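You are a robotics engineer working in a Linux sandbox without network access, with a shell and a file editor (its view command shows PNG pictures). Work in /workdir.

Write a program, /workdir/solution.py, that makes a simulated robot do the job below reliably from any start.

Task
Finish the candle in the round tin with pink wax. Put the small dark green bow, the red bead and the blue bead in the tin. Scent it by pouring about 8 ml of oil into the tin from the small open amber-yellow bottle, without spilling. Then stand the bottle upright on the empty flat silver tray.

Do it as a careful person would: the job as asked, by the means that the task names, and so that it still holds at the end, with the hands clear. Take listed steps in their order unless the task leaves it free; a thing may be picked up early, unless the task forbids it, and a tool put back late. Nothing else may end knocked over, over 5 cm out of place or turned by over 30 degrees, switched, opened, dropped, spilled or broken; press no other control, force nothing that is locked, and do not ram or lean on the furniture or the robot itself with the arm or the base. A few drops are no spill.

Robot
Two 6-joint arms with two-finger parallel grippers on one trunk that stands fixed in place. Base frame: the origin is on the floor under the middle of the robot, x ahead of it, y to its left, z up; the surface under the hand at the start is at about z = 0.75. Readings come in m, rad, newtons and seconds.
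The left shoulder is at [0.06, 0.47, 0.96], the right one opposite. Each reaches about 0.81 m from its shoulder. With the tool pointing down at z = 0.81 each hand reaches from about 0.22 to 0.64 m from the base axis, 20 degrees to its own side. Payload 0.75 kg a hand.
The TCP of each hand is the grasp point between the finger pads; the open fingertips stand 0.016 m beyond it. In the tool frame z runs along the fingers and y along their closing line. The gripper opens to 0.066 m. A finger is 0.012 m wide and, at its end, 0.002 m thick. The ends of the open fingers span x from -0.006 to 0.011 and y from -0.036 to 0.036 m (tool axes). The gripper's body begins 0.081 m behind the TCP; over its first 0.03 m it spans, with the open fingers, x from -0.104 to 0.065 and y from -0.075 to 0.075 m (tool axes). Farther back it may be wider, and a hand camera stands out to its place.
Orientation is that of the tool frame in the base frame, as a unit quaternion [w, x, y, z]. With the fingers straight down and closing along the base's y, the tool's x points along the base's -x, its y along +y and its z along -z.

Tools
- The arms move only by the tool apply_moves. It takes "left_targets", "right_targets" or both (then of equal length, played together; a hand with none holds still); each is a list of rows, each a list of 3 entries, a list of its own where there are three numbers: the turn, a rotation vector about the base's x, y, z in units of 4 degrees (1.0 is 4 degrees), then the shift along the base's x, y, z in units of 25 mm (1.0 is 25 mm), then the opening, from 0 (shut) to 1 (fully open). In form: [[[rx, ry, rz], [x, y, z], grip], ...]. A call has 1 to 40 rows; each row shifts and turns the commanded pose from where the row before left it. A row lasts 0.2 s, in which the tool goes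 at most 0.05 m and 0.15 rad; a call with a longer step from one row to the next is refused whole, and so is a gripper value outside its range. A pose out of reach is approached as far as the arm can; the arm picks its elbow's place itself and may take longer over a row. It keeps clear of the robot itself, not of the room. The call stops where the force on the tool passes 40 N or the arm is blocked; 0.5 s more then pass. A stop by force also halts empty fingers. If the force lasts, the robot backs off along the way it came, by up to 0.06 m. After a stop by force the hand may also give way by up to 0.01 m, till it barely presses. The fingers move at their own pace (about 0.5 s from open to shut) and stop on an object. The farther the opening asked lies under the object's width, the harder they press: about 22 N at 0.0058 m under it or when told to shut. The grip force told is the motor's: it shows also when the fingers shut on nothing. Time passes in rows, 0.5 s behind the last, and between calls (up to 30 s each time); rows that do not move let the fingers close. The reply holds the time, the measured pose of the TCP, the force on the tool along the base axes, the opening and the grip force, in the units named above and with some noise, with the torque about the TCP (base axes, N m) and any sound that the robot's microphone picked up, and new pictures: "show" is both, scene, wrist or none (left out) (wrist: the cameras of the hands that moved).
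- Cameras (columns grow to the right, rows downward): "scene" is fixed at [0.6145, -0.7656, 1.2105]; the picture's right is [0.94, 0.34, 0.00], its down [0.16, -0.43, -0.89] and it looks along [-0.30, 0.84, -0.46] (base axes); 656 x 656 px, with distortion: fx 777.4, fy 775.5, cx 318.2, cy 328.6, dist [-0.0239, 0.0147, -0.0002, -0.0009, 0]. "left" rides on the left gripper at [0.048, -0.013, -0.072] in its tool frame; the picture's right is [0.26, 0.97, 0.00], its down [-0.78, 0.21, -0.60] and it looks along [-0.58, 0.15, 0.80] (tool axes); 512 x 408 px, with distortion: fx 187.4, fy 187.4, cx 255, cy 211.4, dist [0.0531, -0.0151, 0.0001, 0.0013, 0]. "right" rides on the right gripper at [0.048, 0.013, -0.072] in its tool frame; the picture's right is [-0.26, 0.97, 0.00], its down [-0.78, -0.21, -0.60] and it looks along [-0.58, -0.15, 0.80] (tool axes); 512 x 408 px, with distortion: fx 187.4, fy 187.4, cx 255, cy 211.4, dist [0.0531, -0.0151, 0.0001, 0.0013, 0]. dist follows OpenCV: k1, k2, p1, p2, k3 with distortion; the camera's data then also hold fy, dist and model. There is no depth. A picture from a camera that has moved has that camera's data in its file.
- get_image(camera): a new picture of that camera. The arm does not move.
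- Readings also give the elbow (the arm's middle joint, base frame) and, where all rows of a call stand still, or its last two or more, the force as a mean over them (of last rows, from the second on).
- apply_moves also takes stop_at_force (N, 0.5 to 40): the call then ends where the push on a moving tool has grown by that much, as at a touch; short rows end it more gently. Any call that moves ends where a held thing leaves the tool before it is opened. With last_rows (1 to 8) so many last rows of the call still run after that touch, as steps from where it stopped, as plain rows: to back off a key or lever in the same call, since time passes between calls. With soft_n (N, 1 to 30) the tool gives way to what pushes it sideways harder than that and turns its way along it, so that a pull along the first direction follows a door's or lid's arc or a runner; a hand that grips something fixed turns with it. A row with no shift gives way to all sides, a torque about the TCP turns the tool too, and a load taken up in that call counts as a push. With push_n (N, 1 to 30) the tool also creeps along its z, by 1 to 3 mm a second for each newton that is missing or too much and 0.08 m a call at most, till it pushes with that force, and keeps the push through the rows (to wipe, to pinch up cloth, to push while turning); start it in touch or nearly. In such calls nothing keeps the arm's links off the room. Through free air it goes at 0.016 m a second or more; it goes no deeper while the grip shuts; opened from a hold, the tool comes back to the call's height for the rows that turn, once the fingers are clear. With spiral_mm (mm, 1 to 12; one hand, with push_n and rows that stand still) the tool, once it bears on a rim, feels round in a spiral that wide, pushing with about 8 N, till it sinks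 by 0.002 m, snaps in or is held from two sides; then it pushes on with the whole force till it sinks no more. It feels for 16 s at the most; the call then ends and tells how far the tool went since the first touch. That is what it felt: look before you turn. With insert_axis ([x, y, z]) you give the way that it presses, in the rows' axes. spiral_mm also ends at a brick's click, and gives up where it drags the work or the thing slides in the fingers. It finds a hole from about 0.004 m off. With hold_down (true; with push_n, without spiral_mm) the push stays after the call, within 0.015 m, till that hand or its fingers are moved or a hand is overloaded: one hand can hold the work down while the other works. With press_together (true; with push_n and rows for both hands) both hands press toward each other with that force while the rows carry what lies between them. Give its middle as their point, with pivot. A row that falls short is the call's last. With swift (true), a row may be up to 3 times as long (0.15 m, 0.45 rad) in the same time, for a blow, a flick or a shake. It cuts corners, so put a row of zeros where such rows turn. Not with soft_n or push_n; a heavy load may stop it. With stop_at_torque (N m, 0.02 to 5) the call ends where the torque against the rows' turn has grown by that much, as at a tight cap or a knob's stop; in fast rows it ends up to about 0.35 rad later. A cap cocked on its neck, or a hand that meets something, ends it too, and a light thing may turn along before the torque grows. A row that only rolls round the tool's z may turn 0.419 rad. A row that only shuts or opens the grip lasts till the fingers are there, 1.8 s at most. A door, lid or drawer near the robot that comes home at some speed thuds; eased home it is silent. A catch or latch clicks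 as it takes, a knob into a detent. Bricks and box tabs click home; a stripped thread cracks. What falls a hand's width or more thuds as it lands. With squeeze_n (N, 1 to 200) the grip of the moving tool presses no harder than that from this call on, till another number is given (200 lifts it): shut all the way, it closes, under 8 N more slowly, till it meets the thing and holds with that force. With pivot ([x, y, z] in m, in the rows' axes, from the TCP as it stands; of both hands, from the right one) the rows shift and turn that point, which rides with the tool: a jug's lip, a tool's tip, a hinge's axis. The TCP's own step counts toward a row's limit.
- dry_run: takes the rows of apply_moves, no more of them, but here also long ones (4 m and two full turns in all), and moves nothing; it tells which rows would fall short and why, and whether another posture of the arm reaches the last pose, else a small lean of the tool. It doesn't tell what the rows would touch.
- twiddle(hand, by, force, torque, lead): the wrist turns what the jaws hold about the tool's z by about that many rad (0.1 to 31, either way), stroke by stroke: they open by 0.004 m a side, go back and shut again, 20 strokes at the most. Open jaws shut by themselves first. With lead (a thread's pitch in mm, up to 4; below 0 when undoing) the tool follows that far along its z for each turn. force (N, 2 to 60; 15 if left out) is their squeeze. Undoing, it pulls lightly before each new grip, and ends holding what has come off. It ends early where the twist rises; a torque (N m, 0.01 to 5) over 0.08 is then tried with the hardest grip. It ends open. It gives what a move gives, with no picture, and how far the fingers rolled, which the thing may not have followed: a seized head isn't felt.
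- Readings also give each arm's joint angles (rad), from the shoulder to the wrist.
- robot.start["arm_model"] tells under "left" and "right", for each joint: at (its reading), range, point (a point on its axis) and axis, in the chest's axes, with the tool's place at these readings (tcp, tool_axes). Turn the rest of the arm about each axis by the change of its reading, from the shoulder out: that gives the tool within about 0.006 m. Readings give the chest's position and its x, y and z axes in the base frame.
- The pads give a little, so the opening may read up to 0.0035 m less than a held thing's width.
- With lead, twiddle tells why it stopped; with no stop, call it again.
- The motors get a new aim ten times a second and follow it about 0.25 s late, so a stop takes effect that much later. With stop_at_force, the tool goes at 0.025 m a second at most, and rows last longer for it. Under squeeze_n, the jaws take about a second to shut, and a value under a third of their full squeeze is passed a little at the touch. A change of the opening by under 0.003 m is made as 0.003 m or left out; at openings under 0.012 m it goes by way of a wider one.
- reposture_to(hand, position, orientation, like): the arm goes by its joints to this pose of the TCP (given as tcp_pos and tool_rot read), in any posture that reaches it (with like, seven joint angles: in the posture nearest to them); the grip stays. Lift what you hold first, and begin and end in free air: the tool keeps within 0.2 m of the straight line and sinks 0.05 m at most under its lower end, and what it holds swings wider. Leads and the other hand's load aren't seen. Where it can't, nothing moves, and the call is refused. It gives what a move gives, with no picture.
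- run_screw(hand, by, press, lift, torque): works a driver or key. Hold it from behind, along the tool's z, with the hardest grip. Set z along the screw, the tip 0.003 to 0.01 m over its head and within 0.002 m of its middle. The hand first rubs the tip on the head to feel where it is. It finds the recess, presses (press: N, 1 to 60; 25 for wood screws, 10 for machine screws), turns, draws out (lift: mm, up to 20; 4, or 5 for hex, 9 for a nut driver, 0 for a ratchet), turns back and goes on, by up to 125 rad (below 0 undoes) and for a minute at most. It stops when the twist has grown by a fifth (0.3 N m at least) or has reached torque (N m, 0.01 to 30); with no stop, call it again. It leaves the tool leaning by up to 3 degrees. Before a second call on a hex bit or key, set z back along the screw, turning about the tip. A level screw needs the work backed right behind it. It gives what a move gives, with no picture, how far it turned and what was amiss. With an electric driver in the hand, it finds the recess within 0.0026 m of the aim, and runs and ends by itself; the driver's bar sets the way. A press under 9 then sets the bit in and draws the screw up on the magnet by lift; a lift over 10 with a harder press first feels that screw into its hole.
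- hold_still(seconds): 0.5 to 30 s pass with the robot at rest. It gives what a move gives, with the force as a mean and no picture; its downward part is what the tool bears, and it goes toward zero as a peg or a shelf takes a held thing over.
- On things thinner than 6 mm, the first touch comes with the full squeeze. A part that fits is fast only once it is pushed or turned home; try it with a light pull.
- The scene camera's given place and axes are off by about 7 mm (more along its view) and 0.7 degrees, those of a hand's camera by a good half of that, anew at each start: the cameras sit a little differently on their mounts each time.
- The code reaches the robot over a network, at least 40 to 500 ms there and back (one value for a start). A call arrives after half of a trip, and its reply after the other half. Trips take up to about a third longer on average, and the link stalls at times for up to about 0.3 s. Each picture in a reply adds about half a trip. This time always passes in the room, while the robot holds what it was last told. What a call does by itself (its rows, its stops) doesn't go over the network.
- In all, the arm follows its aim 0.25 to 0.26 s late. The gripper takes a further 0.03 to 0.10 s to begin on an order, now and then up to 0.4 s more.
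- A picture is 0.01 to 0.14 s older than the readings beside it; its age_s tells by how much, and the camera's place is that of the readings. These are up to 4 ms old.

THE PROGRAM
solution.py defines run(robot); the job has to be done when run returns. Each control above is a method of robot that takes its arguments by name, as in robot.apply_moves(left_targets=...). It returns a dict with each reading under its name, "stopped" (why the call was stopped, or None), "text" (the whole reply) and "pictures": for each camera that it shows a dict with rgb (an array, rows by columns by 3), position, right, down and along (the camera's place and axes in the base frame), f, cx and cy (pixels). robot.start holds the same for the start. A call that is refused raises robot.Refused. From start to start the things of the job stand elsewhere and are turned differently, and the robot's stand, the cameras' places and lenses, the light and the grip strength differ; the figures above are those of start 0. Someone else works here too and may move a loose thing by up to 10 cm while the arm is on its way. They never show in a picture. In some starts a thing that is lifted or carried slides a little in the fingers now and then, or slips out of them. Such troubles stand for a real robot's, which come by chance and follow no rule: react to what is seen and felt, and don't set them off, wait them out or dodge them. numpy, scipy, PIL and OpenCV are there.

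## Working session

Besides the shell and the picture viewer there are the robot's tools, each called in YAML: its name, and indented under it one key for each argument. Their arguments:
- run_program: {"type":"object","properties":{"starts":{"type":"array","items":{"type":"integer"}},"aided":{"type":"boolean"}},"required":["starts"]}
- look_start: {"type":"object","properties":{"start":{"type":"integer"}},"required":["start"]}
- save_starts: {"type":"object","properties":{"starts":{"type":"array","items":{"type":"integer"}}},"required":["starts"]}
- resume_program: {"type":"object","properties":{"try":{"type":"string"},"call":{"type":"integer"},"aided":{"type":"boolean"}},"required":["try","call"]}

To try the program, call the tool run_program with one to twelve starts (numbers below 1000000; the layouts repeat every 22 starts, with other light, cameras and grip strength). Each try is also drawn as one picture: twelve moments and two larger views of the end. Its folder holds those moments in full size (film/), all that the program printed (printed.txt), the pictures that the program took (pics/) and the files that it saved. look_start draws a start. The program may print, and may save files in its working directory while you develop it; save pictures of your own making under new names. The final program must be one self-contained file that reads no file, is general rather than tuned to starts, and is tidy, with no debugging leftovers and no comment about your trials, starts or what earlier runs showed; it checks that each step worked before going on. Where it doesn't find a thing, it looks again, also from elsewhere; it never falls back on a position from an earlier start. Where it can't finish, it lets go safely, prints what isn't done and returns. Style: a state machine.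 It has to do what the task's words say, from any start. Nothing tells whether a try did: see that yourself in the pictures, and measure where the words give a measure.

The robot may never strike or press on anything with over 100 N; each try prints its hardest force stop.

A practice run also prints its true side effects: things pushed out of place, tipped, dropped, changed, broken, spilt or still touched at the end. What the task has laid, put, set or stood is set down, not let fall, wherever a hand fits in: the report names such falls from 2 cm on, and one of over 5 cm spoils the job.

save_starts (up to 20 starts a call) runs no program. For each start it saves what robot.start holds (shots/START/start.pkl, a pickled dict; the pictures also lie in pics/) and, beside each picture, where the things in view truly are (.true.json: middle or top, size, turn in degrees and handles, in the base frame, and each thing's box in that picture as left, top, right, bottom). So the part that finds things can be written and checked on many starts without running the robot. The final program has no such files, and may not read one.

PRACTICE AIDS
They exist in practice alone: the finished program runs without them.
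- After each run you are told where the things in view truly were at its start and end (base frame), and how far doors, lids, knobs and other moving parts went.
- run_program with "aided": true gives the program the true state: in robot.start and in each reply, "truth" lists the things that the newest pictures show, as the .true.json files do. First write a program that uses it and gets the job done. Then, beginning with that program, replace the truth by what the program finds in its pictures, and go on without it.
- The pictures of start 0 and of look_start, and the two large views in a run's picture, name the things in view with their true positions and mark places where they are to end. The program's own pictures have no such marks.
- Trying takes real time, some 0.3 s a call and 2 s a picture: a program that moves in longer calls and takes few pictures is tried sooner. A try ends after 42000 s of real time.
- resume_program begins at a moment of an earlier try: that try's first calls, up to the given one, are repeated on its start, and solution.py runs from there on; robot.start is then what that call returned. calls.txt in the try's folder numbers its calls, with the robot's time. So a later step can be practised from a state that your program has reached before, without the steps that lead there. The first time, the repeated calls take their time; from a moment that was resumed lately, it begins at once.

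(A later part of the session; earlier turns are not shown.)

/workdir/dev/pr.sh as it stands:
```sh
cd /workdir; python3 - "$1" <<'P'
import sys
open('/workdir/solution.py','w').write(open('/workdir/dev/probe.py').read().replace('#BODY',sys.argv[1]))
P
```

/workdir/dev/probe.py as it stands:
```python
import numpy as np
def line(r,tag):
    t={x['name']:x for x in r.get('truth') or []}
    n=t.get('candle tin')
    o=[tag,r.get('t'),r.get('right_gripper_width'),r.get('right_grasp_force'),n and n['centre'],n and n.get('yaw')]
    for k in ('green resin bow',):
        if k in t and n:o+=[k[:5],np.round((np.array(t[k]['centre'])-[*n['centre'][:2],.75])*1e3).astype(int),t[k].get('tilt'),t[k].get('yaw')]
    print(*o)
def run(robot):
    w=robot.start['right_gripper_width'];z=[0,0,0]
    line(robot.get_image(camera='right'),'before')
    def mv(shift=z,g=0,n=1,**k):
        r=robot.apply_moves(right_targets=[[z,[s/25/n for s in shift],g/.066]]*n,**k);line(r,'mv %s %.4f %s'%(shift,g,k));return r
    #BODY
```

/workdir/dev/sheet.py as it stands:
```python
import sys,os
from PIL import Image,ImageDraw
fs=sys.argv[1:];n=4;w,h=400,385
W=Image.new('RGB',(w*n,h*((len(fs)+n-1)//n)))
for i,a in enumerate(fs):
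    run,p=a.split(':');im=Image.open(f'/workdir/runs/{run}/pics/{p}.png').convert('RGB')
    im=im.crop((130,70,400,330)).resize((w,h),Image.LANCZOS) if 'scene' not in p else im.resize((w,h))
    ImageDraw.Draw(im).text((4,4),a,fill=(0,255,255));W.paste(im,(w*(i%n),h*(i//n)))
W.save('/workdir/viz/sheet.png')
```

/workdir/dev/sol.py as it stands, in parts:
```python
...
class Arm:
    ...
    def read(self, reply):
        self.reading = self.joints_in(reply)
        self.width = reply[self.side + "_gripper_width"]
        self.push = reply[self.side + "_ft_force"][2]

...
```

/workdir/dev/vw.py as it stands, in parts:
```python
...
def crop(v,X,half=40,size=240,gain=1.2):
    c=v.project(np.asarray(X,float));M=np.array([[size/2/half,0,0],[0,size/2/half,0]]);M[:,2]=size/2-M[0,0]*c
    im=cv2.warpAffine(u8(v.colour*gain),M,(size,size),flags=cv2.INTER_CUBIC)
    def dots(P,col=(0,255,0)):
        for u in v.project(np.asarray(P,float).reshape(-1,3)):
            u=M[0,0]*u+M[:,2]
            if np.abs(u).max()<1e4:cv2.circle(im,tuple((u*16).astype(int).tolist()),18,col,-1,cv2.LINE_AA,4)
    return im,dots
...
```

```bash
cd /workdir; cmp solution.py dev/cand_054.py && echo same; python3 - <<'E'
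import glob,os,json,re
import numpy as np
from PIL import Image,ImageDraw
W=Image.new('RGB',(1600,1155));E=Image.new('RGB',(1600,1200))
for i,s in enumerate(range(139,151)):
    d=f'runs/054_start{s}'
    best=None
    for f in sorted(glob.glob(d+'/pics/*.png')):
        if 'scene' in f:continue
        a=np.asarray(Image.open(f).convert('RGB')).astype(int)[70:330,130:400]
        r,g,b=a[...,0],a[...,1],a[...,2]
        pink=(r>g+45)&(b>g+15)&(r>b)
        if pink.sum()<1200:continue
        ys,xs=np.nonzero(pink);cy,cx=np.median(ys),np.median(xs)
        Y,X=np.indices(pink.shape);near=np.hypot(Y-cy,X-cx)<34
        blue=((b>r+35)&(b>g+15)&near).sum();red=((r>g+60)&(r>b+60)&(g<80)&near).sum()
        sc=min(blue,red)
        if best is None or sc>best[0]:best=(sc,f)
    f=best[1];im=Image.open(f).convert('RGB').crop((130,70,400,330)).resize((400,385),Image.LANCZOS)
    ImageDraw.Draw(im).text((4,4),f'{s} '+os.path.basename(f),fill=(0,255,255));W.paste(im,(400*(i%4),385*(i//4)))
    f=sorted(glob.glob(d+'/pics/*_scene.png'))[-1];im=Image.open(f).convert('RGB').resize((400,400),Image.LANCZOS)
    ImageDraw.Draw(im).text((4,4),f'{s} '+os.path.basename(f),fill=(0,255,255));E.paste(im,(400*(i%4),400*(i//4)))
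W.save('viz/tins054.png');E.save('viz/ends054.png')
E
cat dev/regauge.py | head -50
```

```text
same
import sys,json,glob,numpy as np,cv2,sol,math
from sol import *
sol.note=lambda *a:None
np.set_printoptions(precision=2,suppress=True,linewidth=200)
run,side=sys.argv[1:3];first=int(sys.argv[3]);m=1 if side=='right' else -1
def pic(f):
    d=json.load(open(f[:-4]+'.json'));d=d.get('camera',d) if isinstance(d.get('camera'),dict) else d
    d['rgb']=cv2.imread(f)[...,::-1].copy();return d
C=np.array([[-0.26*m,0.97,0],[-0.78,-0.21*m,-0.60],[-0.58,-0.15*m,0.80]]).T;C=turn(turn_of(C));cp=np.array([.048,.013*m,-.072])
arm=Arm.__new__(Arm);arm.side=side;arm.mirror=m;arm.errors=np.zeros(15);arm.mount=np.zeros(3)
F=sorted(glob.glob(f'/workdir/runs/{run}/pics/*_{side}.png'))
gains=white_balance(pic(F[0])['rgb'])
def view(f,w):
    d=pic(f);R=turn(turn_of(np.array([d['right'],d['down'],d['along']]).T))@C.T;p=np.array(d['position'])-R@cp
    arm.reading=arm.solve(p,R);arm.width=w
    return View(d,gains,arm.errors,arm)
arm.errors[12:]=mount_shift([view(f,.0659) for f in F[1:9]])
for f in F:
    n=int(f.split('/')[-1][:3])
    if n<first:continue
    v=view(f,.033);h,hm=find_hold(v);vol,mt=oil_volume([v],h,14)
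    print(n,'hold',tool_axes(0,BOTTLE_LEAN)@(h.foot+BOTTLE_GRIP*h.axis)*1e3,np.degrees(tool_axes(0,BOTTLE_LEAN)@h.axis)[:2],round(hm,2),'oil %.2f %.2f'%(vol,mt),'tcp',v.tool[0]*1e3)
```

View /workdir/viz/tins054.png

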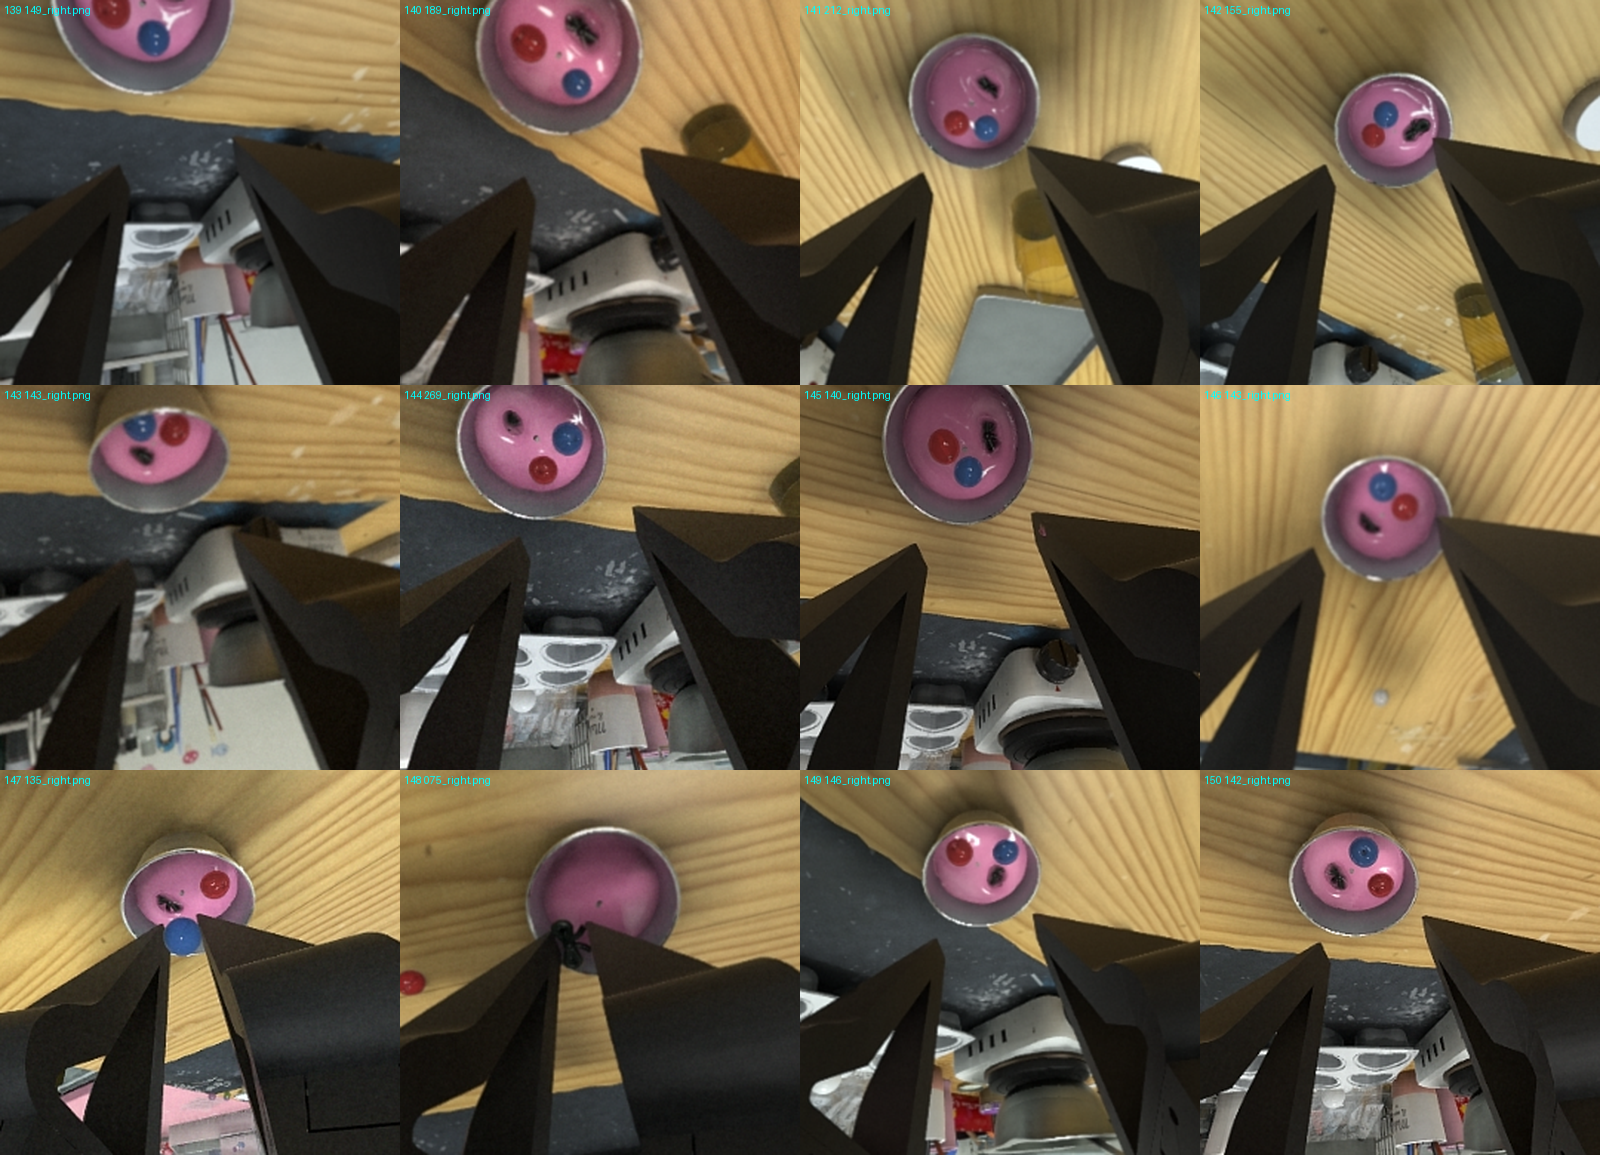

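View /workdir/viz/ends054.png

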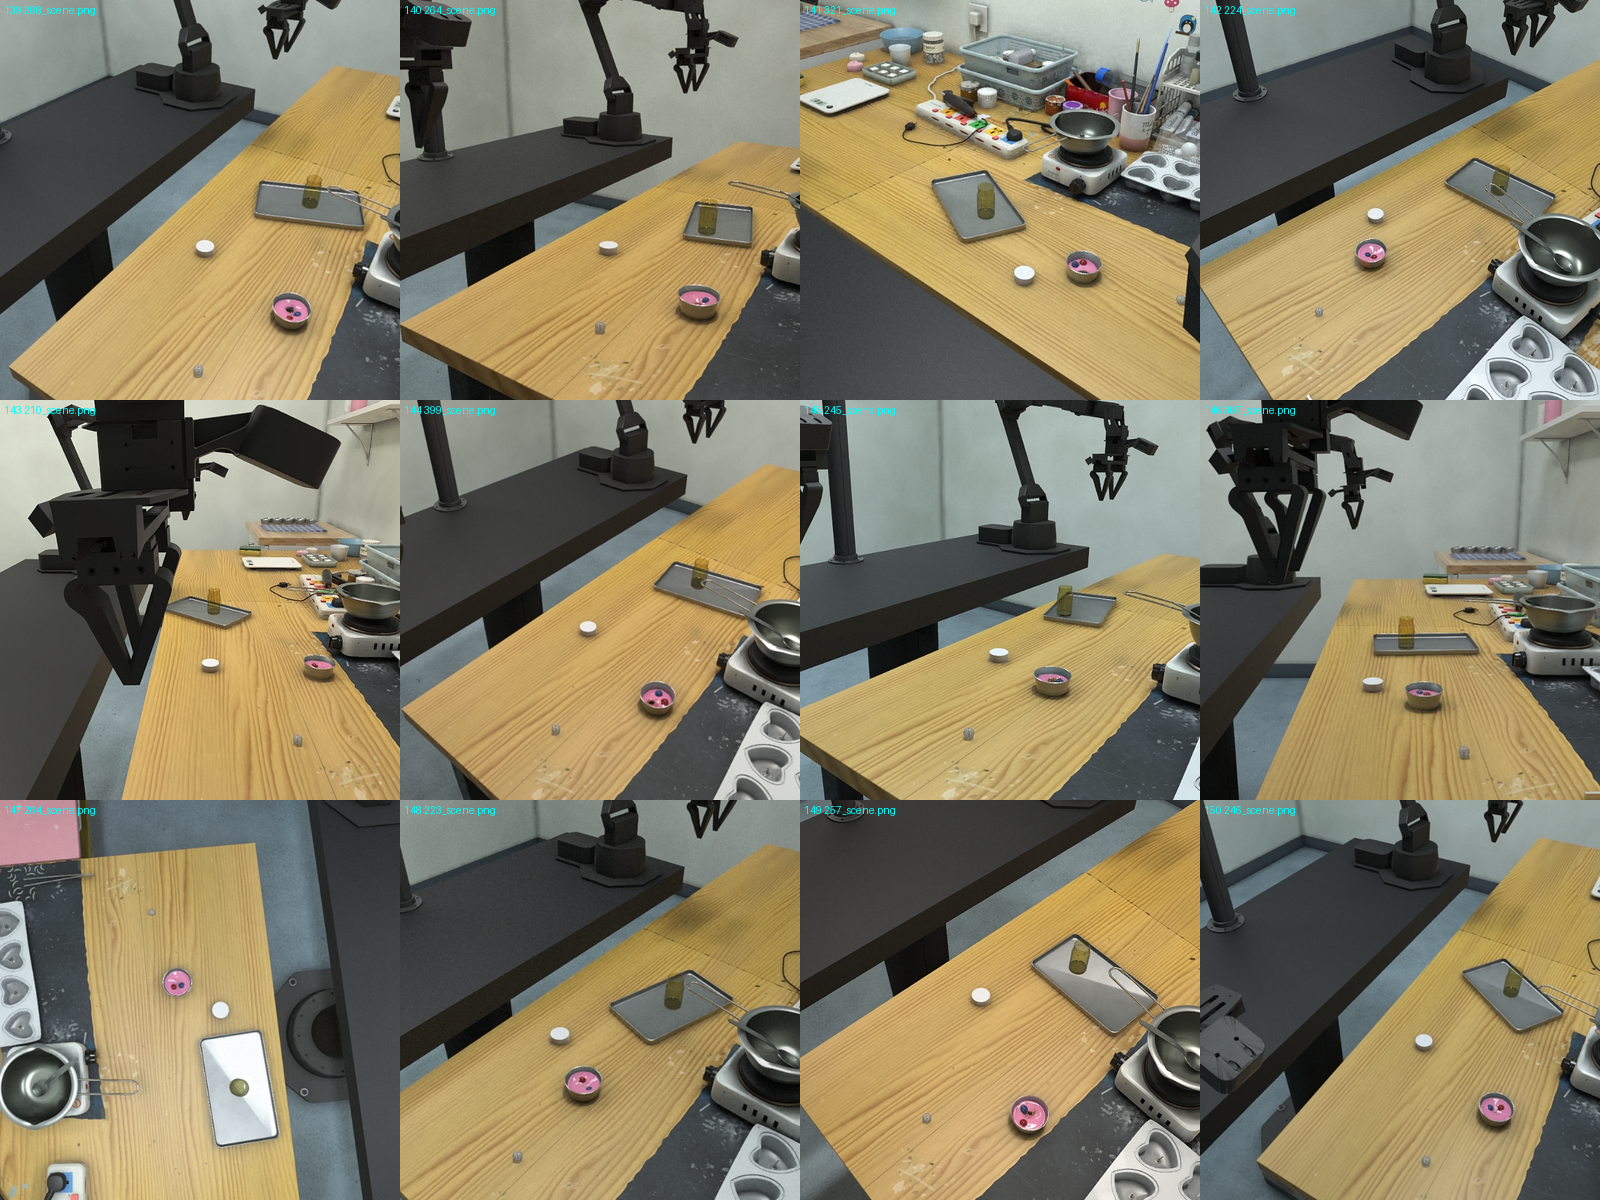

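```bash
cd /workdir; for s in 139 140 141 144 146 147 148; do echo "== $s"; ls runs/054_start$s/pics | grep png | sed 's/.png//; s/_right/r/; s/_left/l/; s/_scene/S/' | tail -n +22 | tr '\n' ' '; echo; done
```

```text
== 139
051S 052S 055r 057r 064r 066r 072S 074r 082r 083S 085r 090r 096r 105S 107r 114r 115S 117r 122r 126r 136S 138r 149r 150S 154l 157l 160l 167l 168S 170l 171l 173l 174l 183l 184l 185l 194l 195l 197l 198S 204l 207l 208S 
== 140
052S 053S 055r 058r 066l 068l 070l 073l 075l 078l 080l 083l 087r 089r 091r 094r 096r 098r 101r 103r 106r 108r 110S 111S 113r 118r 120r 125S 127r 138r 139S 141r 145r 147r 153S 155r 167r 168S 170r 172r 174r 180S 182r 189r 190S 193r 197r 201r 205r 206S 208r 209r 212S 214r 215r 216r 225r 226r 227r 236r 237r 240r 241r 243r 244r 251r 252r 254r 255S 261r 263r 264S 
== 141
052S 053S 055r 059r 062r 069S 071r 083r 087l 089l 092l 094l 097l 099l 102l 104l 108r 110r 113r 115r 117r 120r 122r 124r 127r 129r 131S 132S 134r 137r 139r 145S 147r 155r 156S 158r 160r 166r 172S 174r 184r 185S 187r 193r 195r 201S 203r 212r 213S 216r 220r 224r 227r 228S 230r 231r 233r 234r 241r 242r 243r 252r 253r 254r 262r 263r 264r 271r 272r 279S 281r 283r 286r 292r 293S 295r 296r 302r 303r 307r 308r 310r 311S 317r 320r 321S 
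== 144
053S 054S 057r 061r 068r 077S 079r 088r 092l 094l 096l 099l 101l 103l 106l 108l 112r 114r 117r 119r 121r 124r 126r 128r 131r 133r 135S 136S 138r 145r 150r 157S 159r 169r 172l 175l 177l 179l 181l 183l 186l 188l 191r 194r 196r 198r 200r 202r 205r 207r 209r 211r 214S 215S 217r 221r 226r 232S 234r 243r 244S 246r 251r 254r 259S 261r 269r 270S 272r 277r 283r 289r 290S 292r 293r 295r 296r 297S 300S 302r 303r 310r 311r 312r 321r 322r 323r 332r 333r 336r 337r 339r 342r 343r 349r 350r 353r 354r 363S 366l 370l 376l 384l 385S 387l 388S 396l 398l 399S 
== 146
052S 053S 056r 058r 062r 068S 070r 081r 082S 084r 090r 094r 100S 102r 114r 115S 117r 120r 125r 132S 134r 143r 144S 148r 150r 154r 160r 161S 163r 164r 166r 167r 168r 177r 178r 179r 187r 188r 189r 197r 198r 199r 208r 209r 213r 214r 216r 217r 225r 226r 230r 231r 233r 234r 241r 242r 245r 246r 248r 249r 257r 258r 262r 263r 265r 266r 275r 276r 279r 280r 282r 283r 290r 291r 294r 295r 297r 298S 304r 306r 307S 
== 147
052S 053S 056r 058r 060r 072S 074r 086r 087S 089r 096r 099r 105S 107r 117r 118S 120r 123r 125r 133S 135r 143r 144S 148l 150l 153l 161l 162S 164l 165l 167l 168l 177l 178l 179l 188l 189l 191l 192S 199l 203l 204S 
== 148
053S 054S 056r 060r 066r 073S 075r 085r 086S 088r 094r 097r 104S 106r 115r 116S 118r 125r 127r 141S 143r 153r 154S 158l 163l 166l 173l 174S 176l 177l 179l 180l 187l 189l 190l 198l 199l 200l 201l 209l 210l 213l 214S 220l 222l 223S 
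```

```bash
cd /workdir; python3 dev/sheet.py 054_start147:143_right 054_start148:153_right 054_start139:082_right 054_start141:071_right 054_start141:083_right 054_start141:147_right 054_start141:155_right 054_start144:079_right 054_start144:088_right 054_start144:159_right 054_start144:169_right 054_start144:243_right; python3 dev/regauge.py 054_start146 right 163 2>&1 | cut -c1-110; python3 dev/regauge.py 054_start140 right 208 2>&1 | cut -c1-110
```

```text
163 hold [ 5.66  0.24 -1.36] [-0.07 -0.11] 0.57 oil 11.32 0.76 tcp [328.85 -20.92 837.64]
164 hold [ 5.66  0.23 -1.27] [ 0.32 -0.16] 0.57 oil 11.32 0.77 tcp [328.75 -20.81 837.84]
166 hold [ 5.73  0.22 -1.16] [ 1.03 -0.22] 0.53 oil 11.21 0.79 tcp [ 424.32 -127.73  836.88]
167 hold [ 5.73  0.21 -1.13] [ 1.23 -0.18] 0.52 oil 11.23 0.80 tcp [ 424.49 -127.62  837.03]
168 hold [ 5.73  0.2  -1.14] [ 1.13 -0.1 ] 0.53 oil 11.22 0.80 tcp [ 424.59 -127.62  837.05]
177 hold [ 5.68  0.3  -3.7 ] [-0.45 -0.63] 0.56 oil 8.61 0.78 tcp [ 427.34 -121.73  836.15]
178 hold [ 5.68  0.32 -3.68] [-0.34 -0.63] 0.55 oil 8.61 0.77 tcp [ 427.34 -121.73  836.05]
179 hold [ 5.67  0.32 -3.7 ] [-0.45 -0.71] 0.56 oil 8.62 0.76 tcp [ 427.24 -121.73  836.04]
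187 hold [ 5.38  0.34 -8.65] [-2.62 -0.94] 0.54 oil 7.25 0.70 tcp [ 435.27 -125.29  843.93]
188 hold [ 5.32  0.34 -8.67] [-2.83 -0.93] 0.54 oil 7.21 0.70 tcp [ 435.38 -125.19  844.04]
189 hold [ 5.32  0.36 -8.66] [-2.86 -0.91] 0.54 oil 7.20 0.70 tcp [ 435.38 -125.19  844.15]
197 hold [ 5.88 -0.08 -8.75] [-1.97 -1.25] 0.51 oil 5.30 0.68 tcp [ 433.8  -131.93  844.65]
198 hold [ 5.88 -0.08 -8.67] [-1.78 -1.39] 0.52 oil 5.29 0.69 tcp [ 433.79 -131.93  844.66]
199 hold [ 5.77 -0.04 -8.5 ] [-1.52 -1.65] 0.53 oil 5.29 0.70 tcp [ 433.79 -131.93  844.76]
208 hold [ 5.9   0.23 -9.93] [-6.46 -0.67] 0.57 oil 4.43 0.58 tcp [ 438.43 -127.21  841.1 ]
209 hold [ 5.85  0.23 -9.93] [-6.55 -0.7 ] 0.57 oil 4.40 0.57 tcp [ 438.43 -127.2   840.99]
213 hold [ 5.07  0.19 -9.81] [-7.92 -0.68] 0.58 oil 4.17 0.54 tcp [ 535.   -216.94  841.72]
214 hold [ 5.28  0.18 -9.84] [-7.54 -0.67] 0.58 oil 4.22 0.55 tcp [ 535.1  -216.94  841.85]
216 hold [  5.88   0.19 -10.03] [-6.91 -0.84] 0.56 oil 4.28 0.54 tcp [ 443.9  -127.18  847.15]
217 hold [  5.88   0.2  -10.01] [-6.87 -0.79] 0.56 oil 4.28 0.54 tcp [ 443.67 -127.16  847.13]
225 hold [ 5.92  0.2  -9.97] [-6.67 -0.91] 0.55 oil 4.31 0.52 tcp [ 437.41 -128.06  847.51]
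226 hold [ 5.96  0.2  -9.94] [-6.48 -0.97] 0.56 oil 4.35 0.52 tcp [ 437.41 -128.06  847.62]
230 hold [ 6.03  0.26 -9.88] [-6.33 -0.56] 0.63 oil 4.30 0.53 tcp [ 537.69 -218.94  845.84]
231 hold [ 6.12  0.26 -9.91] [-6.19 -0.6 ] 0.62 oil 4.33 0.52 tcp [ 537.81 -218.96  845.85]
233 hold [  5.76   0.17 -10.03] [-6.91 -0.88] 0.58 oil 4.40 0.56 tcp [ 439.08 -127.99  844.59]
234 hold [  5.73   0.18 -10.  ] [-6.89 -0.85] 0.58 oil 4.37 0.55 tcp [ 438.85 -128.08  844.58]
241 hold [ 6.1   0.25 -9.95] [-6.09 -0.78] 0.55 oil 4.40 0.53 tcp [ 437.11 -127.12  848.05]
242 hold [ 6.07  0.27 -9.9 ] [-6.11 -0.75] 0.55 oil 4.39 0.54 tcp [ 437.11 -127.12  848.16]
245 hold [ 5.91  0.22 -9.93] [-6.56 -0.67] 0.63 oil 4.32 0.54 tcp [ 537.74 -218.77  845.53]
246 hold [ 5.95  0.23 -9.93] [-6.47 -0.67] 0.63 oil 4.29 0.53 tcp [ 537.86 -218.88  845.55]
248 hold [  5.92   0.21 -10.01] [-6.78 -0.83] 0.57 oil 4.23 0.51 tcp [ 442.04 -127.8   845.85]
249 hold [  5.91   0.21 -10.03] [-6.83 -0.84] 0.56 oil 4.26 0.54 tcp [ 442.22 -127.68  845.95]
257 hold [ 6.    0.25 -9.94] [-6.36 -0.85] 0.55 oil 4.34 0.55 tcp [ 436.67 -127.25  847.01]
258 hold [ 6.    0.25 -9.95] [-6.37 -0.85] 0.55 oil 4.34 0.55 tcp [ 436.56 -127.25  847.02]
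262 hold [  5.81   0.2  -10.04] [-7.19 -0.36] 0.6 oil 4.26 0.53 tcp [ 534.38 -188.45  842.65]
263 hold [ 5.79  0.21 -9.98] [-7.03 -0.35] 0.6 oil 4.33 0.54 tcp [ 534.6  -188.46  842.77]
265 hold [  5.82   0.19 -10.01] [-6.99 -0.73] 0.56 oil 4.23 0.54 tcp [ 443.15 -126.51  845.82]
266 hold [ 5.72  0.21 -9.97] [-7.   -0.79] 0.55 oil 4.29 0.54 tcp [ 442.22 -126.85  844.79]
275 hold [ 6.03  0.25 -9.95] [-6.28 -0.89] 0.55 oil 4.33 0.53 tcp [ 440.11 -125.8   848.04]
276 hold [ 6.12  0.25 -9.98] [-6.21 -0.91] 0.55 oil 4.32 0.52 tcp [ 440.1  -125.8   848.15]
279 hold [ 6.    0.22 -9.96] [-6.46 -0.74] 0.63 oil 4.31 0.51 tcp [ 538.85 -220.53  847.43]
280 hold [ 6.05  0.22 -9.98] [-6.41 -0.74] 0.62 oil 4.28 0.51 tcp [ 539.07 -220.54  847.45]
282 hold [ 5.96  0.23 -9.97] [-6.54 -0.78] 0.56 oil 4.24 0.56 tcp [ 440.53 -126.75  845.16]
283 hold [ 6.07  0.24 -9.96] [-6.31 -0.76] 0.56 oil 4.27 0.56 tcp [ 440.71 -126.64  845.3 ]
290 hold [  6.55  -0.16 -10.89] [-7.39 -1.07] 0.6 oil 4.36 0.52 tcp [ 441.52 -123.72  844.44]
291 hold [  6.49  -0.14 -10.88] [-7.44 -1.12] 0.61 oil 4.38 0.52 tcp [ 441.52 -123.82  844.33]
294 hold [  6.29  -0.14 -10.67] [-7.82 -0.89] 0.63 oil 4.06 0.49 tcp [ 538.   -219.48  844.13]
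295 hold [  6.27  -0.14 -10.65] [-7.85 -0.86] 0.62 oil 4.05 0.48 tcp [ 538.11 -219.6   844.14]
297 hold [  7.32  -0.29 -11.01] [-8.32 -1.06] 0.71 oil 4.17 0.32 tcp [421.17 121.81 845.97]
304 hold [ 20.04   0.3  -18.01] [-5.41  0.09] 0.35 oil 13.08 0.09 tcp [413.11  73.31 855.79]
306 hold [ 13.64  -0.47 -25.54] [-1.39 -0.12] 0.21 oil 8.02 0.08 tcp [ 301.34 -444.12 1013.96]
208 hold [ 3.84 -0.14  0.6 ] [-0.2 -0.1] 0.67 oil 11.53 0.95 tcp [ 548.76 -109.44  826.73]
209 hold [ 3.85 -0.05  0.64] [-0.13  0.02] 0.67 oil 11.51 0.95 tcp [ 548.66 -109.43  826.84]
214 hold [ 4.16 -0.42  0.55] [-0.61  0.32] 0.57 oil 11.44 0.91 tcp [ 564.6  -228.92  826.78]
215 hold [ 4.16 -0.41  0.49] [-0.78  0.35] 0.58 oil 11.52 0.90 tcp [ 564.53 -228.9   826.88]
216 hold [ 4.09 -0.46  0.52] [-0.99  0.36] 0.58 oil 11.47 0.90 tcp [ 564.53 -228.8   826.98]
225 hold [1.8  0.07 0.95] [ 0.94 -0.47] 0.63 oil 6.90 0.76 tcp [ 568.95 -234.3   836.  ]
226 hold [ 1.89 -0.12  0.96] [ 0.82 -0.13] 0.61 oil 6.80 0.76 tcp [ 568.96 -234.29  836.19]
227 hold [ 1.84 -0.03  0.95] [ 1.09 -0.13] 0.62 oil 6.91 0.76 tcp [ 568.96 -234.19  836.28]
236 hold [ 1.85 -0.07  0.71] [0.2  0.08] 0.61 oil 4.34 0.73 tcp [ 567.71 -234.71  823.89]
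237 hold [ 1.82 -0.07  0.72] [0.29 0.09] 0.61 oil 4.35 0.74 tcp [ 567.71 -234.61  823.79]
240 hold [ 1.91 -0.18  0.5 ] [-0.42  0.46] 0.58 oil 4.15 0.78 tcp [ 429.86 -276.06  829.1 ]
241 hold [ 1.87 -0.18  0.56] [-0.43  0.46] 0.58 oil 4.10 0.78 tcp [ 429.76 -276.06  829.2 ]
243 hold [1.63 0.05 0.33] [-0.33  0.02] 0.62 oil 4.27 0.70 tcp [ 571.38 -233.89  828.81]
244 hold [1.58 0.04 0.3 ] [-0.46  0.18] 0.62 oil 4.28 0.70 tcp [ 571.58 -233.78  828.9 ]
251 hold [ 1.54 -0.01  0.32] [-0.33  0.39] 0.63 oil 3.19 0.64 tcp [ 573.21 -233.84  828.05]
252 hold [ 1.55 -0.04  0.38] [-0.17  0.37] 0.62 oil 3.16 0.65 tcp [ 573.21 -233.84  827.84]
254 hold [1.61 0.01 0.34] [-0.45  0.22] 0.71 oil 3.18 0.78 tcp [486.17  77.16 829.4 ]
261 hold [11.24  0.01 -5.26] [ 0.38 -0.1 ] 0.2 oil 8.87 0.42 tcp [437.92  47.26 823.44]
263 hold [  7.03  -1.52 -28.38] [-6.86 -0.77] 0.25 oil 0.00 -0.00 tcp [ 296.72 -449.62 1010.42]
```

View /workdir/viz/sheet.png

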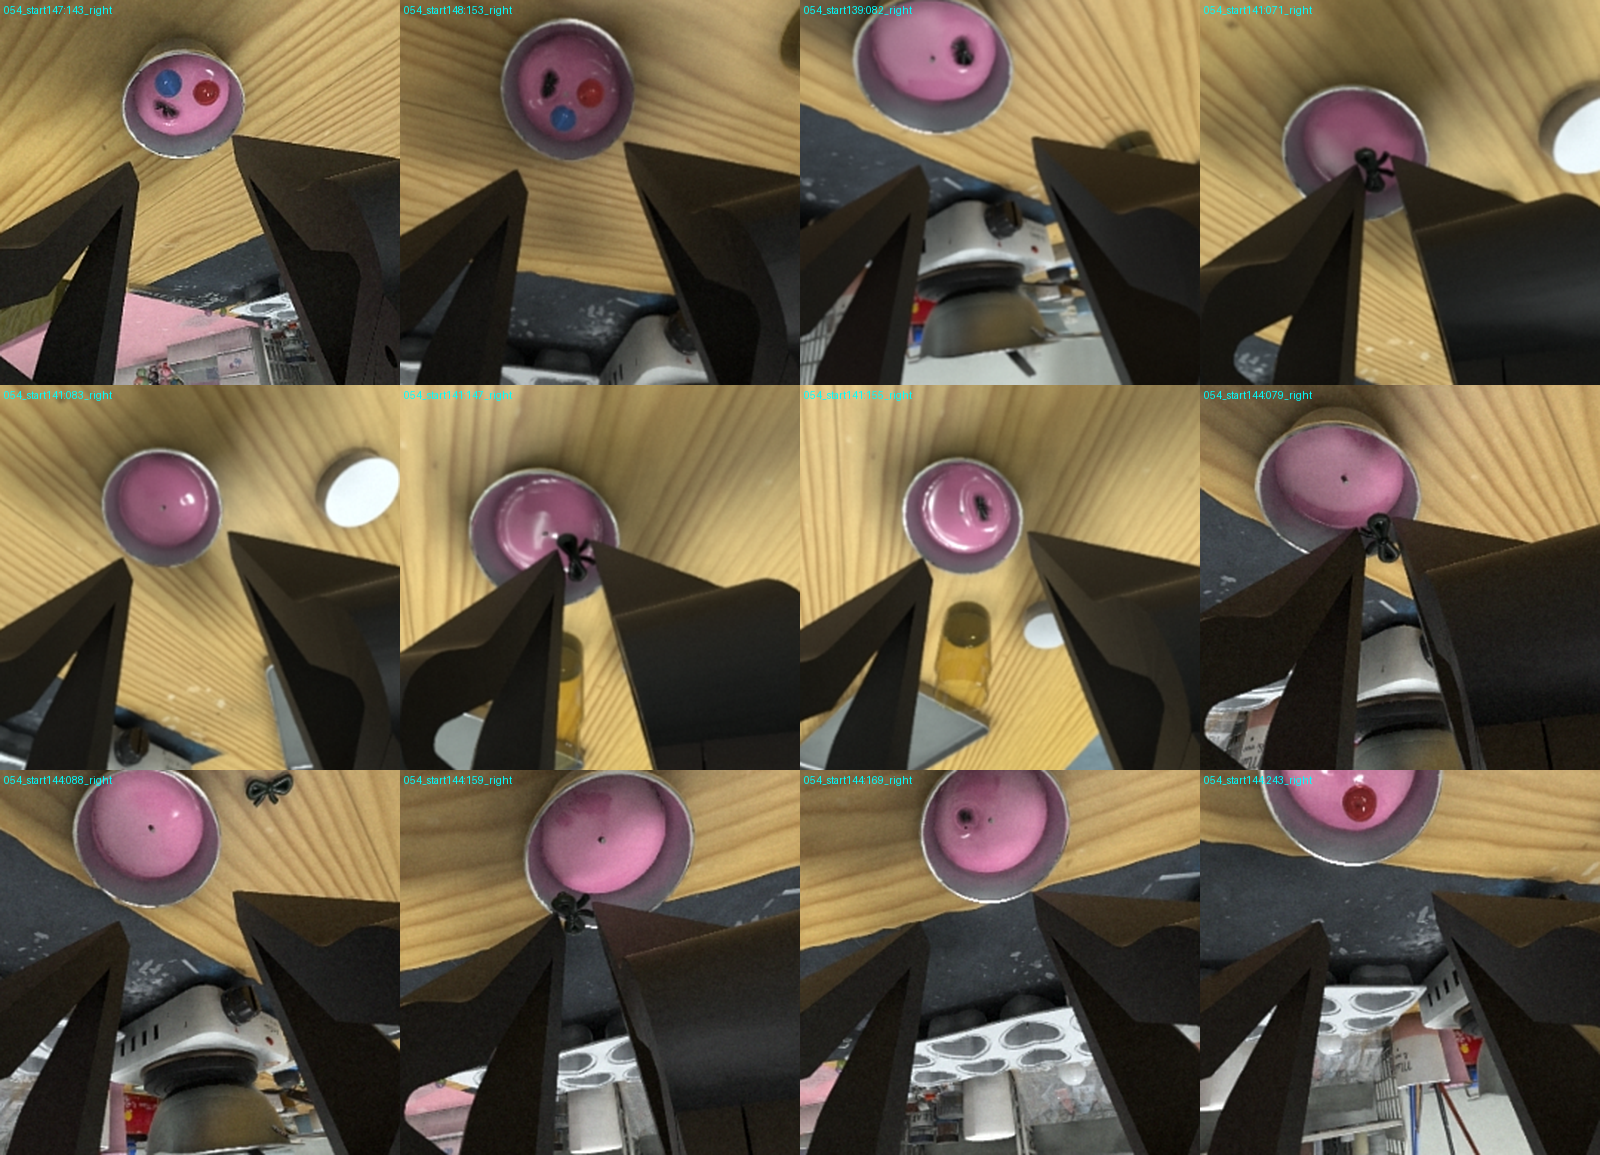

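```bash
cd /workdir; python3 - <<'E'
import glob,os
for run,a,b in (('054_start141','071_right','083_right'),('054_start144','079_right','088_right')):
    L=open(f'/workdir/runs/{run}/calls.txt').read().splitlines()
    pics=sorted(os.path.basename(p)[:-4] for p in glob.glob(f'/workdir/runs/{run}/pics/*.png'))[3:]
    g=[l for l in L if 'get_image' in l]
    m={p:int(x.split()[0]) for x,p in zip(g,pics)}
    print(run);print('\n'.join(L[m[a]-1:m[b]]))
E
```

```text
054_start141
57 113.7 s get_image
58 114.8 s apply_moves
59 116.0 s apply_moves
60 117.0 s apply_moves
61 117.9 s apply_moves
62 118.8 s apply_moves
63 120.4 s apply_moves
64 122.1 s apply_moves
65 123.7 s apply_moves
66 125.2 s apply_moves
67 125.4 s get_image
054_start144
62 134.5 s get_image
63 135.9 s apply_moves
64 137.4 s apply_moves
65 139.7 s apply_moves
66 141.6 s apply_moves
67 143.6 s apply_moves
68 146.0 s apply_moves
69 146.5 s get_image
```

```bash
cd /workdir; sh dev/pr.sh "print(robot.start['right_tcp_pos'],robot.start['right_tool_rot']);mv(n=4,squeeze_n=2);robot.get_image(camera='right');mv(g=w+.006,n=4);robot.get_image(camera='right');mv(g=w+.006,n=4);mv(g=w+.006,n=4,shift=[0,0,45]);robot.get_image(camera='right')"
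```

```text
(no output)
```

resume_program:
  try: "054_start141"
  call: 62
  aided: true

```text
start 141: the program ran to its end; ended at 127 s after 8 calls; force stops 0; side effects: none; picture: runs/055_start141/film.png
truly, at the start (base frame, m): green resin bow middle [0.346, -0.145, 0.752], turned -133.0 degrees; candle tin middle [0.435, -0.156, 0.763], turned 81.0 degrees; red glass bead middle [0.417, -0.263, 0.757], turned -67.0 degrees; blue glass bead middle [0.543, -0.155, 0.757], turned 23.0 degrees; yellow fragrance oil bottle middle [0.416, -0.076, 0.783], turned 57.0 degrees; cooling tray middle [0.468, 0.117, 0.756], turned 152.0 degrees; yellow fragrance oil bottle cap middle [0.36, -0.09, 0.757], turned -90.0 degrees; hot plate dial middle [0.625, -0.021, 0.778], turned to 0.0 degrees (shut 0.0, open 243.0); steel stirring spoon middle [0.678, 0.011, 0.858], turned 28.0 degrees; white glass bead middle [0.48, -0.31, 0.757], turned -90.0 degrees; steel melting pot middle [0.669, 0.029, 0.85], turned -97.0 degrees; hot plate middle [0.71, 0.016, 0.785], turned -91.0 degrees; blue socket button middle [0.676, 0.242, 0.781], slid to -0.0 (shut 0.0, open 0.003)
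truly, at the end (base frame, m): green resin bow middle [0.424, -0.154, 0.757], turned -122.0 degrees; candle tin middle [0.435, -0.156, 0.763], turned 81.0 degrees; red glass bead middle [0.417, -0.263, 0.757], turned -67.0 degrees; blue glass bead middle [0.543, -0.155, 0.757], turned 23.0 degrees; yellow fragrance oil bottle middle [0.416, -0.076, 0.783], turned 57.0 degrees; cooling tray middle [0.468, 0.117, 0.756], turned 152.0 degrees; yellow fragrance oil bottle cap middle [0.36, -0.09, 0.757], turned -90.0 degrees; white glass bead middle [0.48, -0.31, 0.757], turned -90.0 degrees; hot plate dial middle [0.625, -0.021, 0.778], turned to 0.0 degrees (shut 0.0, open 243.0); steel stirring spoon middle [0.678, 0.011, 0.858], turned 28.0 degrees; steel melting pot middle [0.669, 0.029, 0.85], turned -97.0 degrees; hot plate middle [0.71, 0.016, 0.785], turned -91.0 degrees; silicone heart mould middle [0.806, -0.204, 0.766], turned -86.0 degrees; glue gun plug middle [0.613, 0.482, 0.757], turned -70.0 degrees; kitchen scale tare button middle [0.539, 0.725, 0.769], slid to -0.0 (shut 0.0, open 0.002)
truly, parts that move: hot plate dial turns from 0 (shut) to 243 (open) degrees: 0 at the start, 0 to 0 on the way, 0 at the end; blue socket button slides from 0 (shut) to 3 (open) mm: -0 at the start, -0 to -0 on the way, -0 at the end; tweezers leaf turns from 6 (shut) to 0 (open) degrees: -0 at the start, -0 to -0 on the way, -0 at the end; yellow socket button slides from 0 (shut) to 3 (open) mm: -0 at the start, -0 to -0 on the way, -0 at the end; green socket button slides from 0 (shut) to 3 (open) mm: -0 at the start, -0 to -0 on the way, -0 at the end; kitchen scale tare button slides from 0 (shut) to 2 (open) mm: -0 at the start, -0 to -0 on the way, -0 at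 the end
before None None None [0.435, -0.156, 0.763] 81.0 green [-11   2  25] 10 -122.0
[0.4265, -0.1516, 0.7901] [-0.011, -0.504, 0.864, 0.012]
mv [0, 0, 0] 0.0000 {'squeeze_n': 2} 120.7 0.0119 13.0 [0.435, -0.156, 0.763] 81.0 green [-11   3  26] 10 -121.0
mv [0, 0, 0] 0.0179 {} 122.8 0.0177 0.1 [0.435, -0.156, 0.763] 81.0 green [-11   2   7] 1 -122.0
mv [0, 0, 0] 0.0179 {} 124.7 0.0177 0.1 [0.435, -0.156, 0.763] 81.0 green [-11   2   7] 1 -122.0
mv [0, 0, 45] 0.0179 {} 126.3 0.0177 0.1 [0.435, -0.156, 0.763] 81.0 green [-11   2   7] 1 -122.0
```

resume_program:
  try: "054_start144"
  call: 64
  aided: true

```text
start 144: the program ran to its end; ended at 150 s after 8 calls; force stops 0; side effects: none; picture: runs/056_start144/film.png
truly, at the start (base frame, m): green resin bow middle [0.509, -0.351, 0.752], turned 69.0 degrees; candle tin middle [0.574, -0.16, 0.763], turned -108.0 degrees; red glass bead middle [0.272, -0.158, 0.757], turned -11.0 degrees; blue glass bead middle [0.409, -0.151, 0.757], turned 113.0 degrees; yellow fragrance oil bottle middle [0.564, -0.011, 0.783], turned -120.0 degrees; cooling tray middle [0.476, 0.197, 0.756], turned 98.0 degrees; yellow fragrance oil bottle cap middle [0.36, -0.09, 0.757], turned -90.0 degrees; white glass bead middle [0.48, -0.31, 0.757], turned -90.0 degrees; hot plate dial middle [0.625, -0.021, 0.778], turned to 0.0 degrees (shut 0.0, open 243.0); steel stirring spoon middle [0.678, 0.011, 0.858], turned 28.0 degrees; steel melting pot middle [0.669, 0.029, 0.85], turned -97.0 degrees; hot plate middle [0.71, 0.016, 0.785], turned -91.0 degrees
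truly, at the end (base frame, m): green resin bow middle [0.556, -0.153, 0.756], turned 66.0 degrees; candle tin middle [0.567, -0.159, 0.763], turned -103.0 degrees; red glass bead middle [0.272, -0.158, 0.757], turned -11.0 degrees; blue glass bead middle [0.409, -0.151, 0.757], turned 113.0 degrees; yellow fragrance oil bottle middle [0.564, -0.011, 0.783], turned -120.0 degrees; cooling tray middle [0.476, 0.197, 0.756], turned 98.0 degrees; hot plate dial middle [0.625, -0.021, 0.778], turned to 0.0 degrees (shut 0.0, open 243.0); white glass bead middle [0.48, -0.31, 0.757], turned -90.0 degrees; yellow fragrance oil bottle cap middle [0.36, -0.09, 0.757], turned -90.0 degrees; steel stirring spoon middle [0.678, 0.011, 0.858], turned 28.0 degrees; hot plate middle [0.71, 0.016, 0.785], turned -91.0 degrees; steel melting pot middle [0.669, 0.029, 0.85], turned -97.0 degrees; silicone heart mould middle [0.806, -0.204, 0.766], turned -86.0 degrees; yellow glass bead middle [0.825, -0.391, 0.756], turned -70.0 degrees; pink glass bead middle [0.794, -0.433, 0.757], turned -50.0 degrees; orange paintbrush middle [0.886, 0.009, 0.848], turned -99.0 degrees
truly, parts that move: hot plate dial turns from 0 (shut) to 243 (open) degrees: 0 at the start, 0 to 0 on the way, 0 at the end; tweezers leaf turns from 6 (shut) to 0 (open) degrees: -0 at the start, -0 to -0 on the way, -0 at the end; blue socket button slides from 0 (shut) to 3 (open) mm: -0 at the start, -0 to -0 on the way, -0 at the end; orange socket button slides from 0 (shut) to 3 (open) mm: -0 at the start, -0 to -0 on the way, -0 at the end; kitchen scale tare button slides from 0 (shut) to 2 (open) mm: -0 at the start, -0 to -0 on the way, -0 at the end; pink table drawer slides from 0 (shut) to 210 (open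) mm: 0 at the start, 0 to 0 on the way, 0 at the end
before None None None [0.574, -0.16, 0.763] -108.0 green [-8  7 24] 10 59.0
[0.565, -0.158, 0.7868] [0.12, -0.492, 0.858, 0.086]
mv [0, 0, 0] 0.0000 {'squeeze_n': 2} 140.3 0.0122 2.4 [0.574, -0.16, 0.763] -108.0 green [-10   6  20] 10 60.0
mv [0, 0, 0] 0.0176 {} 144.3 0.0174 0.2 [0.573, -0.16, 0.764] -107.0 green [-10   6   7] 2 62.0
mv [0, 0, 0] 0.0176 {} 146.7 0.0174 0.2 [0.573, -0.16, 0.763] -107.0 green [-10   7   7] 0 62.0
mv [0, 0, 45] 0.0176 {} 148.7 0.0174 0.1 [0.567, -0.159, 0.763] -103.0 green [-11   6   6] 0 66.0
```

```bash
cd /workdir; cp dev/cand_054.py solution.py; cat > dev/strip.py <<'E'
from PIL import Image
import glob,sys
R=sys.argv[1:]
W=Image.new('RGB',(1600,400*len(R)))
for j,r in enumerate(R):
    fs=sorted(glob.glob(f'/workdir/runs/{r}*/pics/*_right.png'))[-4:]
    for i,f in enumerate(fs):
        W.paste(Image.open(f).convert('RGB').crop((160,90,340,270)).resize((400,400),Image.LANCZOS),(400*i,400*j))
W.save('/workdir/viz/strip.png')
E
python3 dev/strip.py 055 056
```

```text
(no output)
```

View /workdir/viz/strip.png

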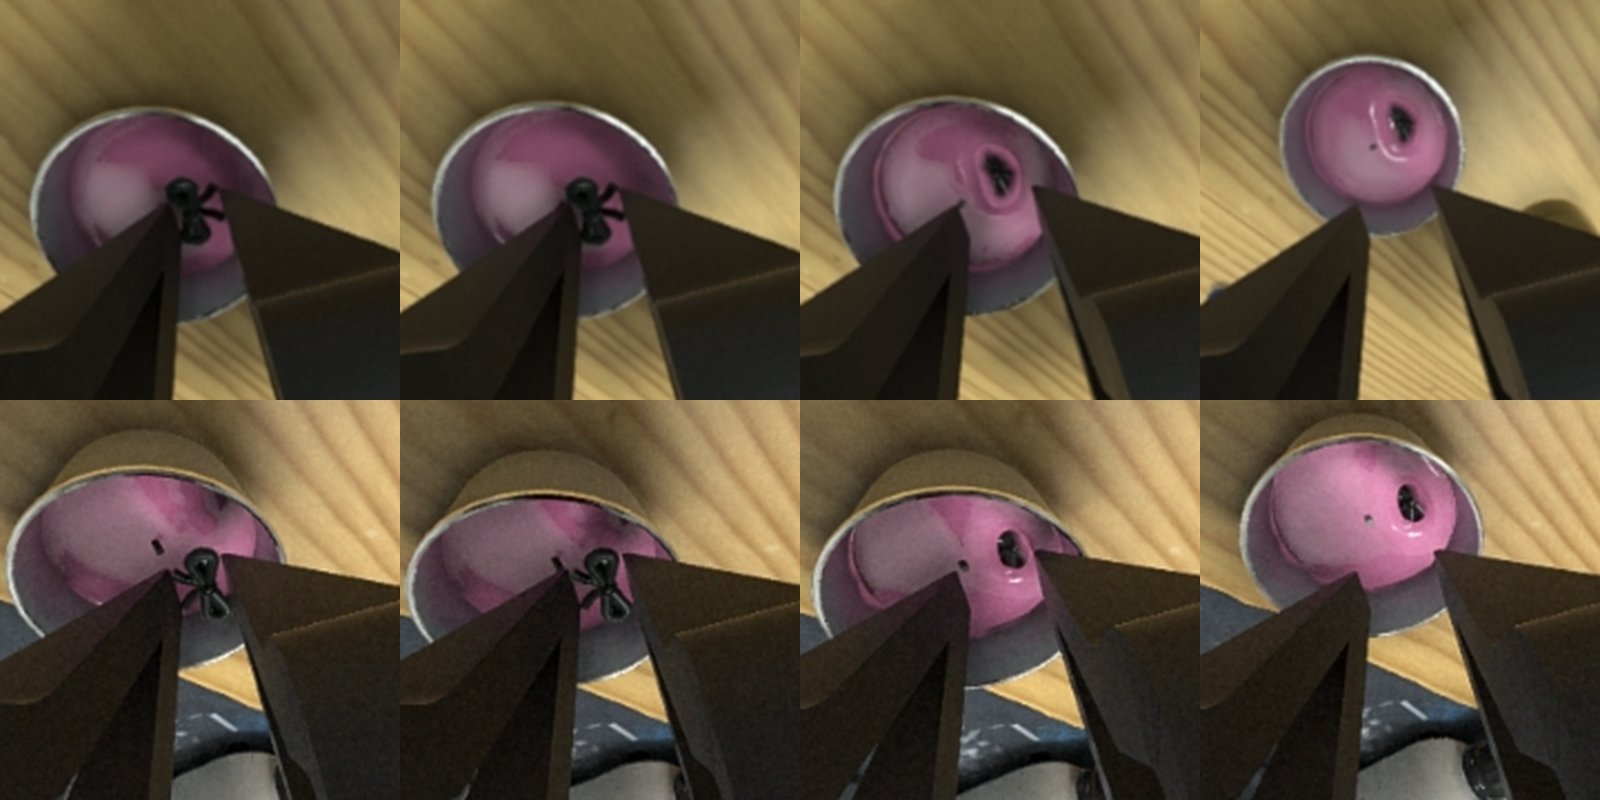

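```bash
cd /workdir; sh dev/pr.sh "line(robot.start,'start');print(robot.start['right_tcp_pos'],robot.start['right_ft_force'],robot.start['stopped'])"
```

```text
(no output)
```

resume_program:
  try: "054_start141"
  call: 63
  aided: true

```text
start 141: the program ran to its end; ended at 121 s after 1 calls; force stops 0; side effects: bow is still touched; picture: runs/057_start141/film.png
truly, at the start (base frame, m): green resin bow middle [0.346, -0.145, 0.752], turned -133.0 degrees; candle tin middle [0.435, -0.156, 0.763], turned 81.0 degrees; red glass bead middle [0.417, -0.263, 0.757], turned -67.0 degrees; blue glass bead middle [0.543, -0.155, 0.757], turned 23.0 degrees; yellow fragrance oil bottle middle [0.416, -0.076, 0.783], turned 57.0 degrees; cooling tray middle [0.468, 0.117, 0.756], turned 152.0 degrees; yellow fragrance oil bottle cap middle [0.36, -0.09, 0.757], turned -90.0 degrees; hot plate dial middle [0.625, -0.021, 0.778], turned to 0.0 degrees (shut 0.0, open 243.0); steel stirring spoon middle [0.678, 0.011, 0.858], turned 28.0 degrees; white glass bead middle [0.48, -0.31, 0.757], turned -90.0 degrees; steel melting pot middle [0.669, 0.029, 0.85], turned -97.0 degrees; hot plate middle [0.71, 0.016, 0.785], turned -91.0 degrees; blue socket button middle [0.676, 0.242, 0.781], slid to -0.0 (shut 0.0, open 0.003)
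truly, at the end (base frame, m): green resin bow middle [0.424, -0.153, 0.776], turned -121.0 degrees; candle tin middle [0.435, -0.156, 0.763], turned 81.0 degrees; red glass bead middle [0.417, -0.263, 0.757], turned -67.0 degrees; blue glass bead middle [0.543, -0.155, 0.757], turned 23.0 degrees; yellow fragrance oil bottle middle [0.416, -0.076, 0.783], turned 57.0 degrees; cooling tray middle [0.468, 0.117, 0.756], turned 152.0 degrees; yellow fragrance oil bottle cap middle [0.36, -0.09, 0.757], turned -90.0 degrees; hot plate middle [0.71, 0.016, 0.785], turned -91.0 degrees; steel melting pot middle [0.669, 0.029, 0.85], turned -97.0 degrees; silicone heart mould middle [0.806, -0.204, 0.766], turned -86.0 degrees; glue gun plug middle [0.613, 0.482, 0.757], turned -70.0 degrees; kitchen scale tare button middle [0.539, 0.725, 0.769], slid to -0.0 (shut 0.0, open 0.002)
truly, parts that move: hot plate dial turns from 0 (shut) to 243 (open) degrees: 0 at the start, 0 to 0 on the way, 0 at the end; blue socket button slides from 0 (shut) to 3 (open) mm: -0 at the start, -0 to -0 on the way, -0 at the end; kitchen scale tare button slides from 0 (shut) to 2 (open) mm: -0 at the start, -0 to -0 on the way, -0 at the end
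before None None None [0.435, -0.156, 0.763] 81.0 green [-11   2  26] 10 -121.0
start 120.4 0.0119 12.5 [0.435, -0.156, 0.763] 81.0 green [-11   2  26] 10 -121.0
[0.4274, -0.1508, 0.791] [-2.8, -1.1, -8.2] None
```

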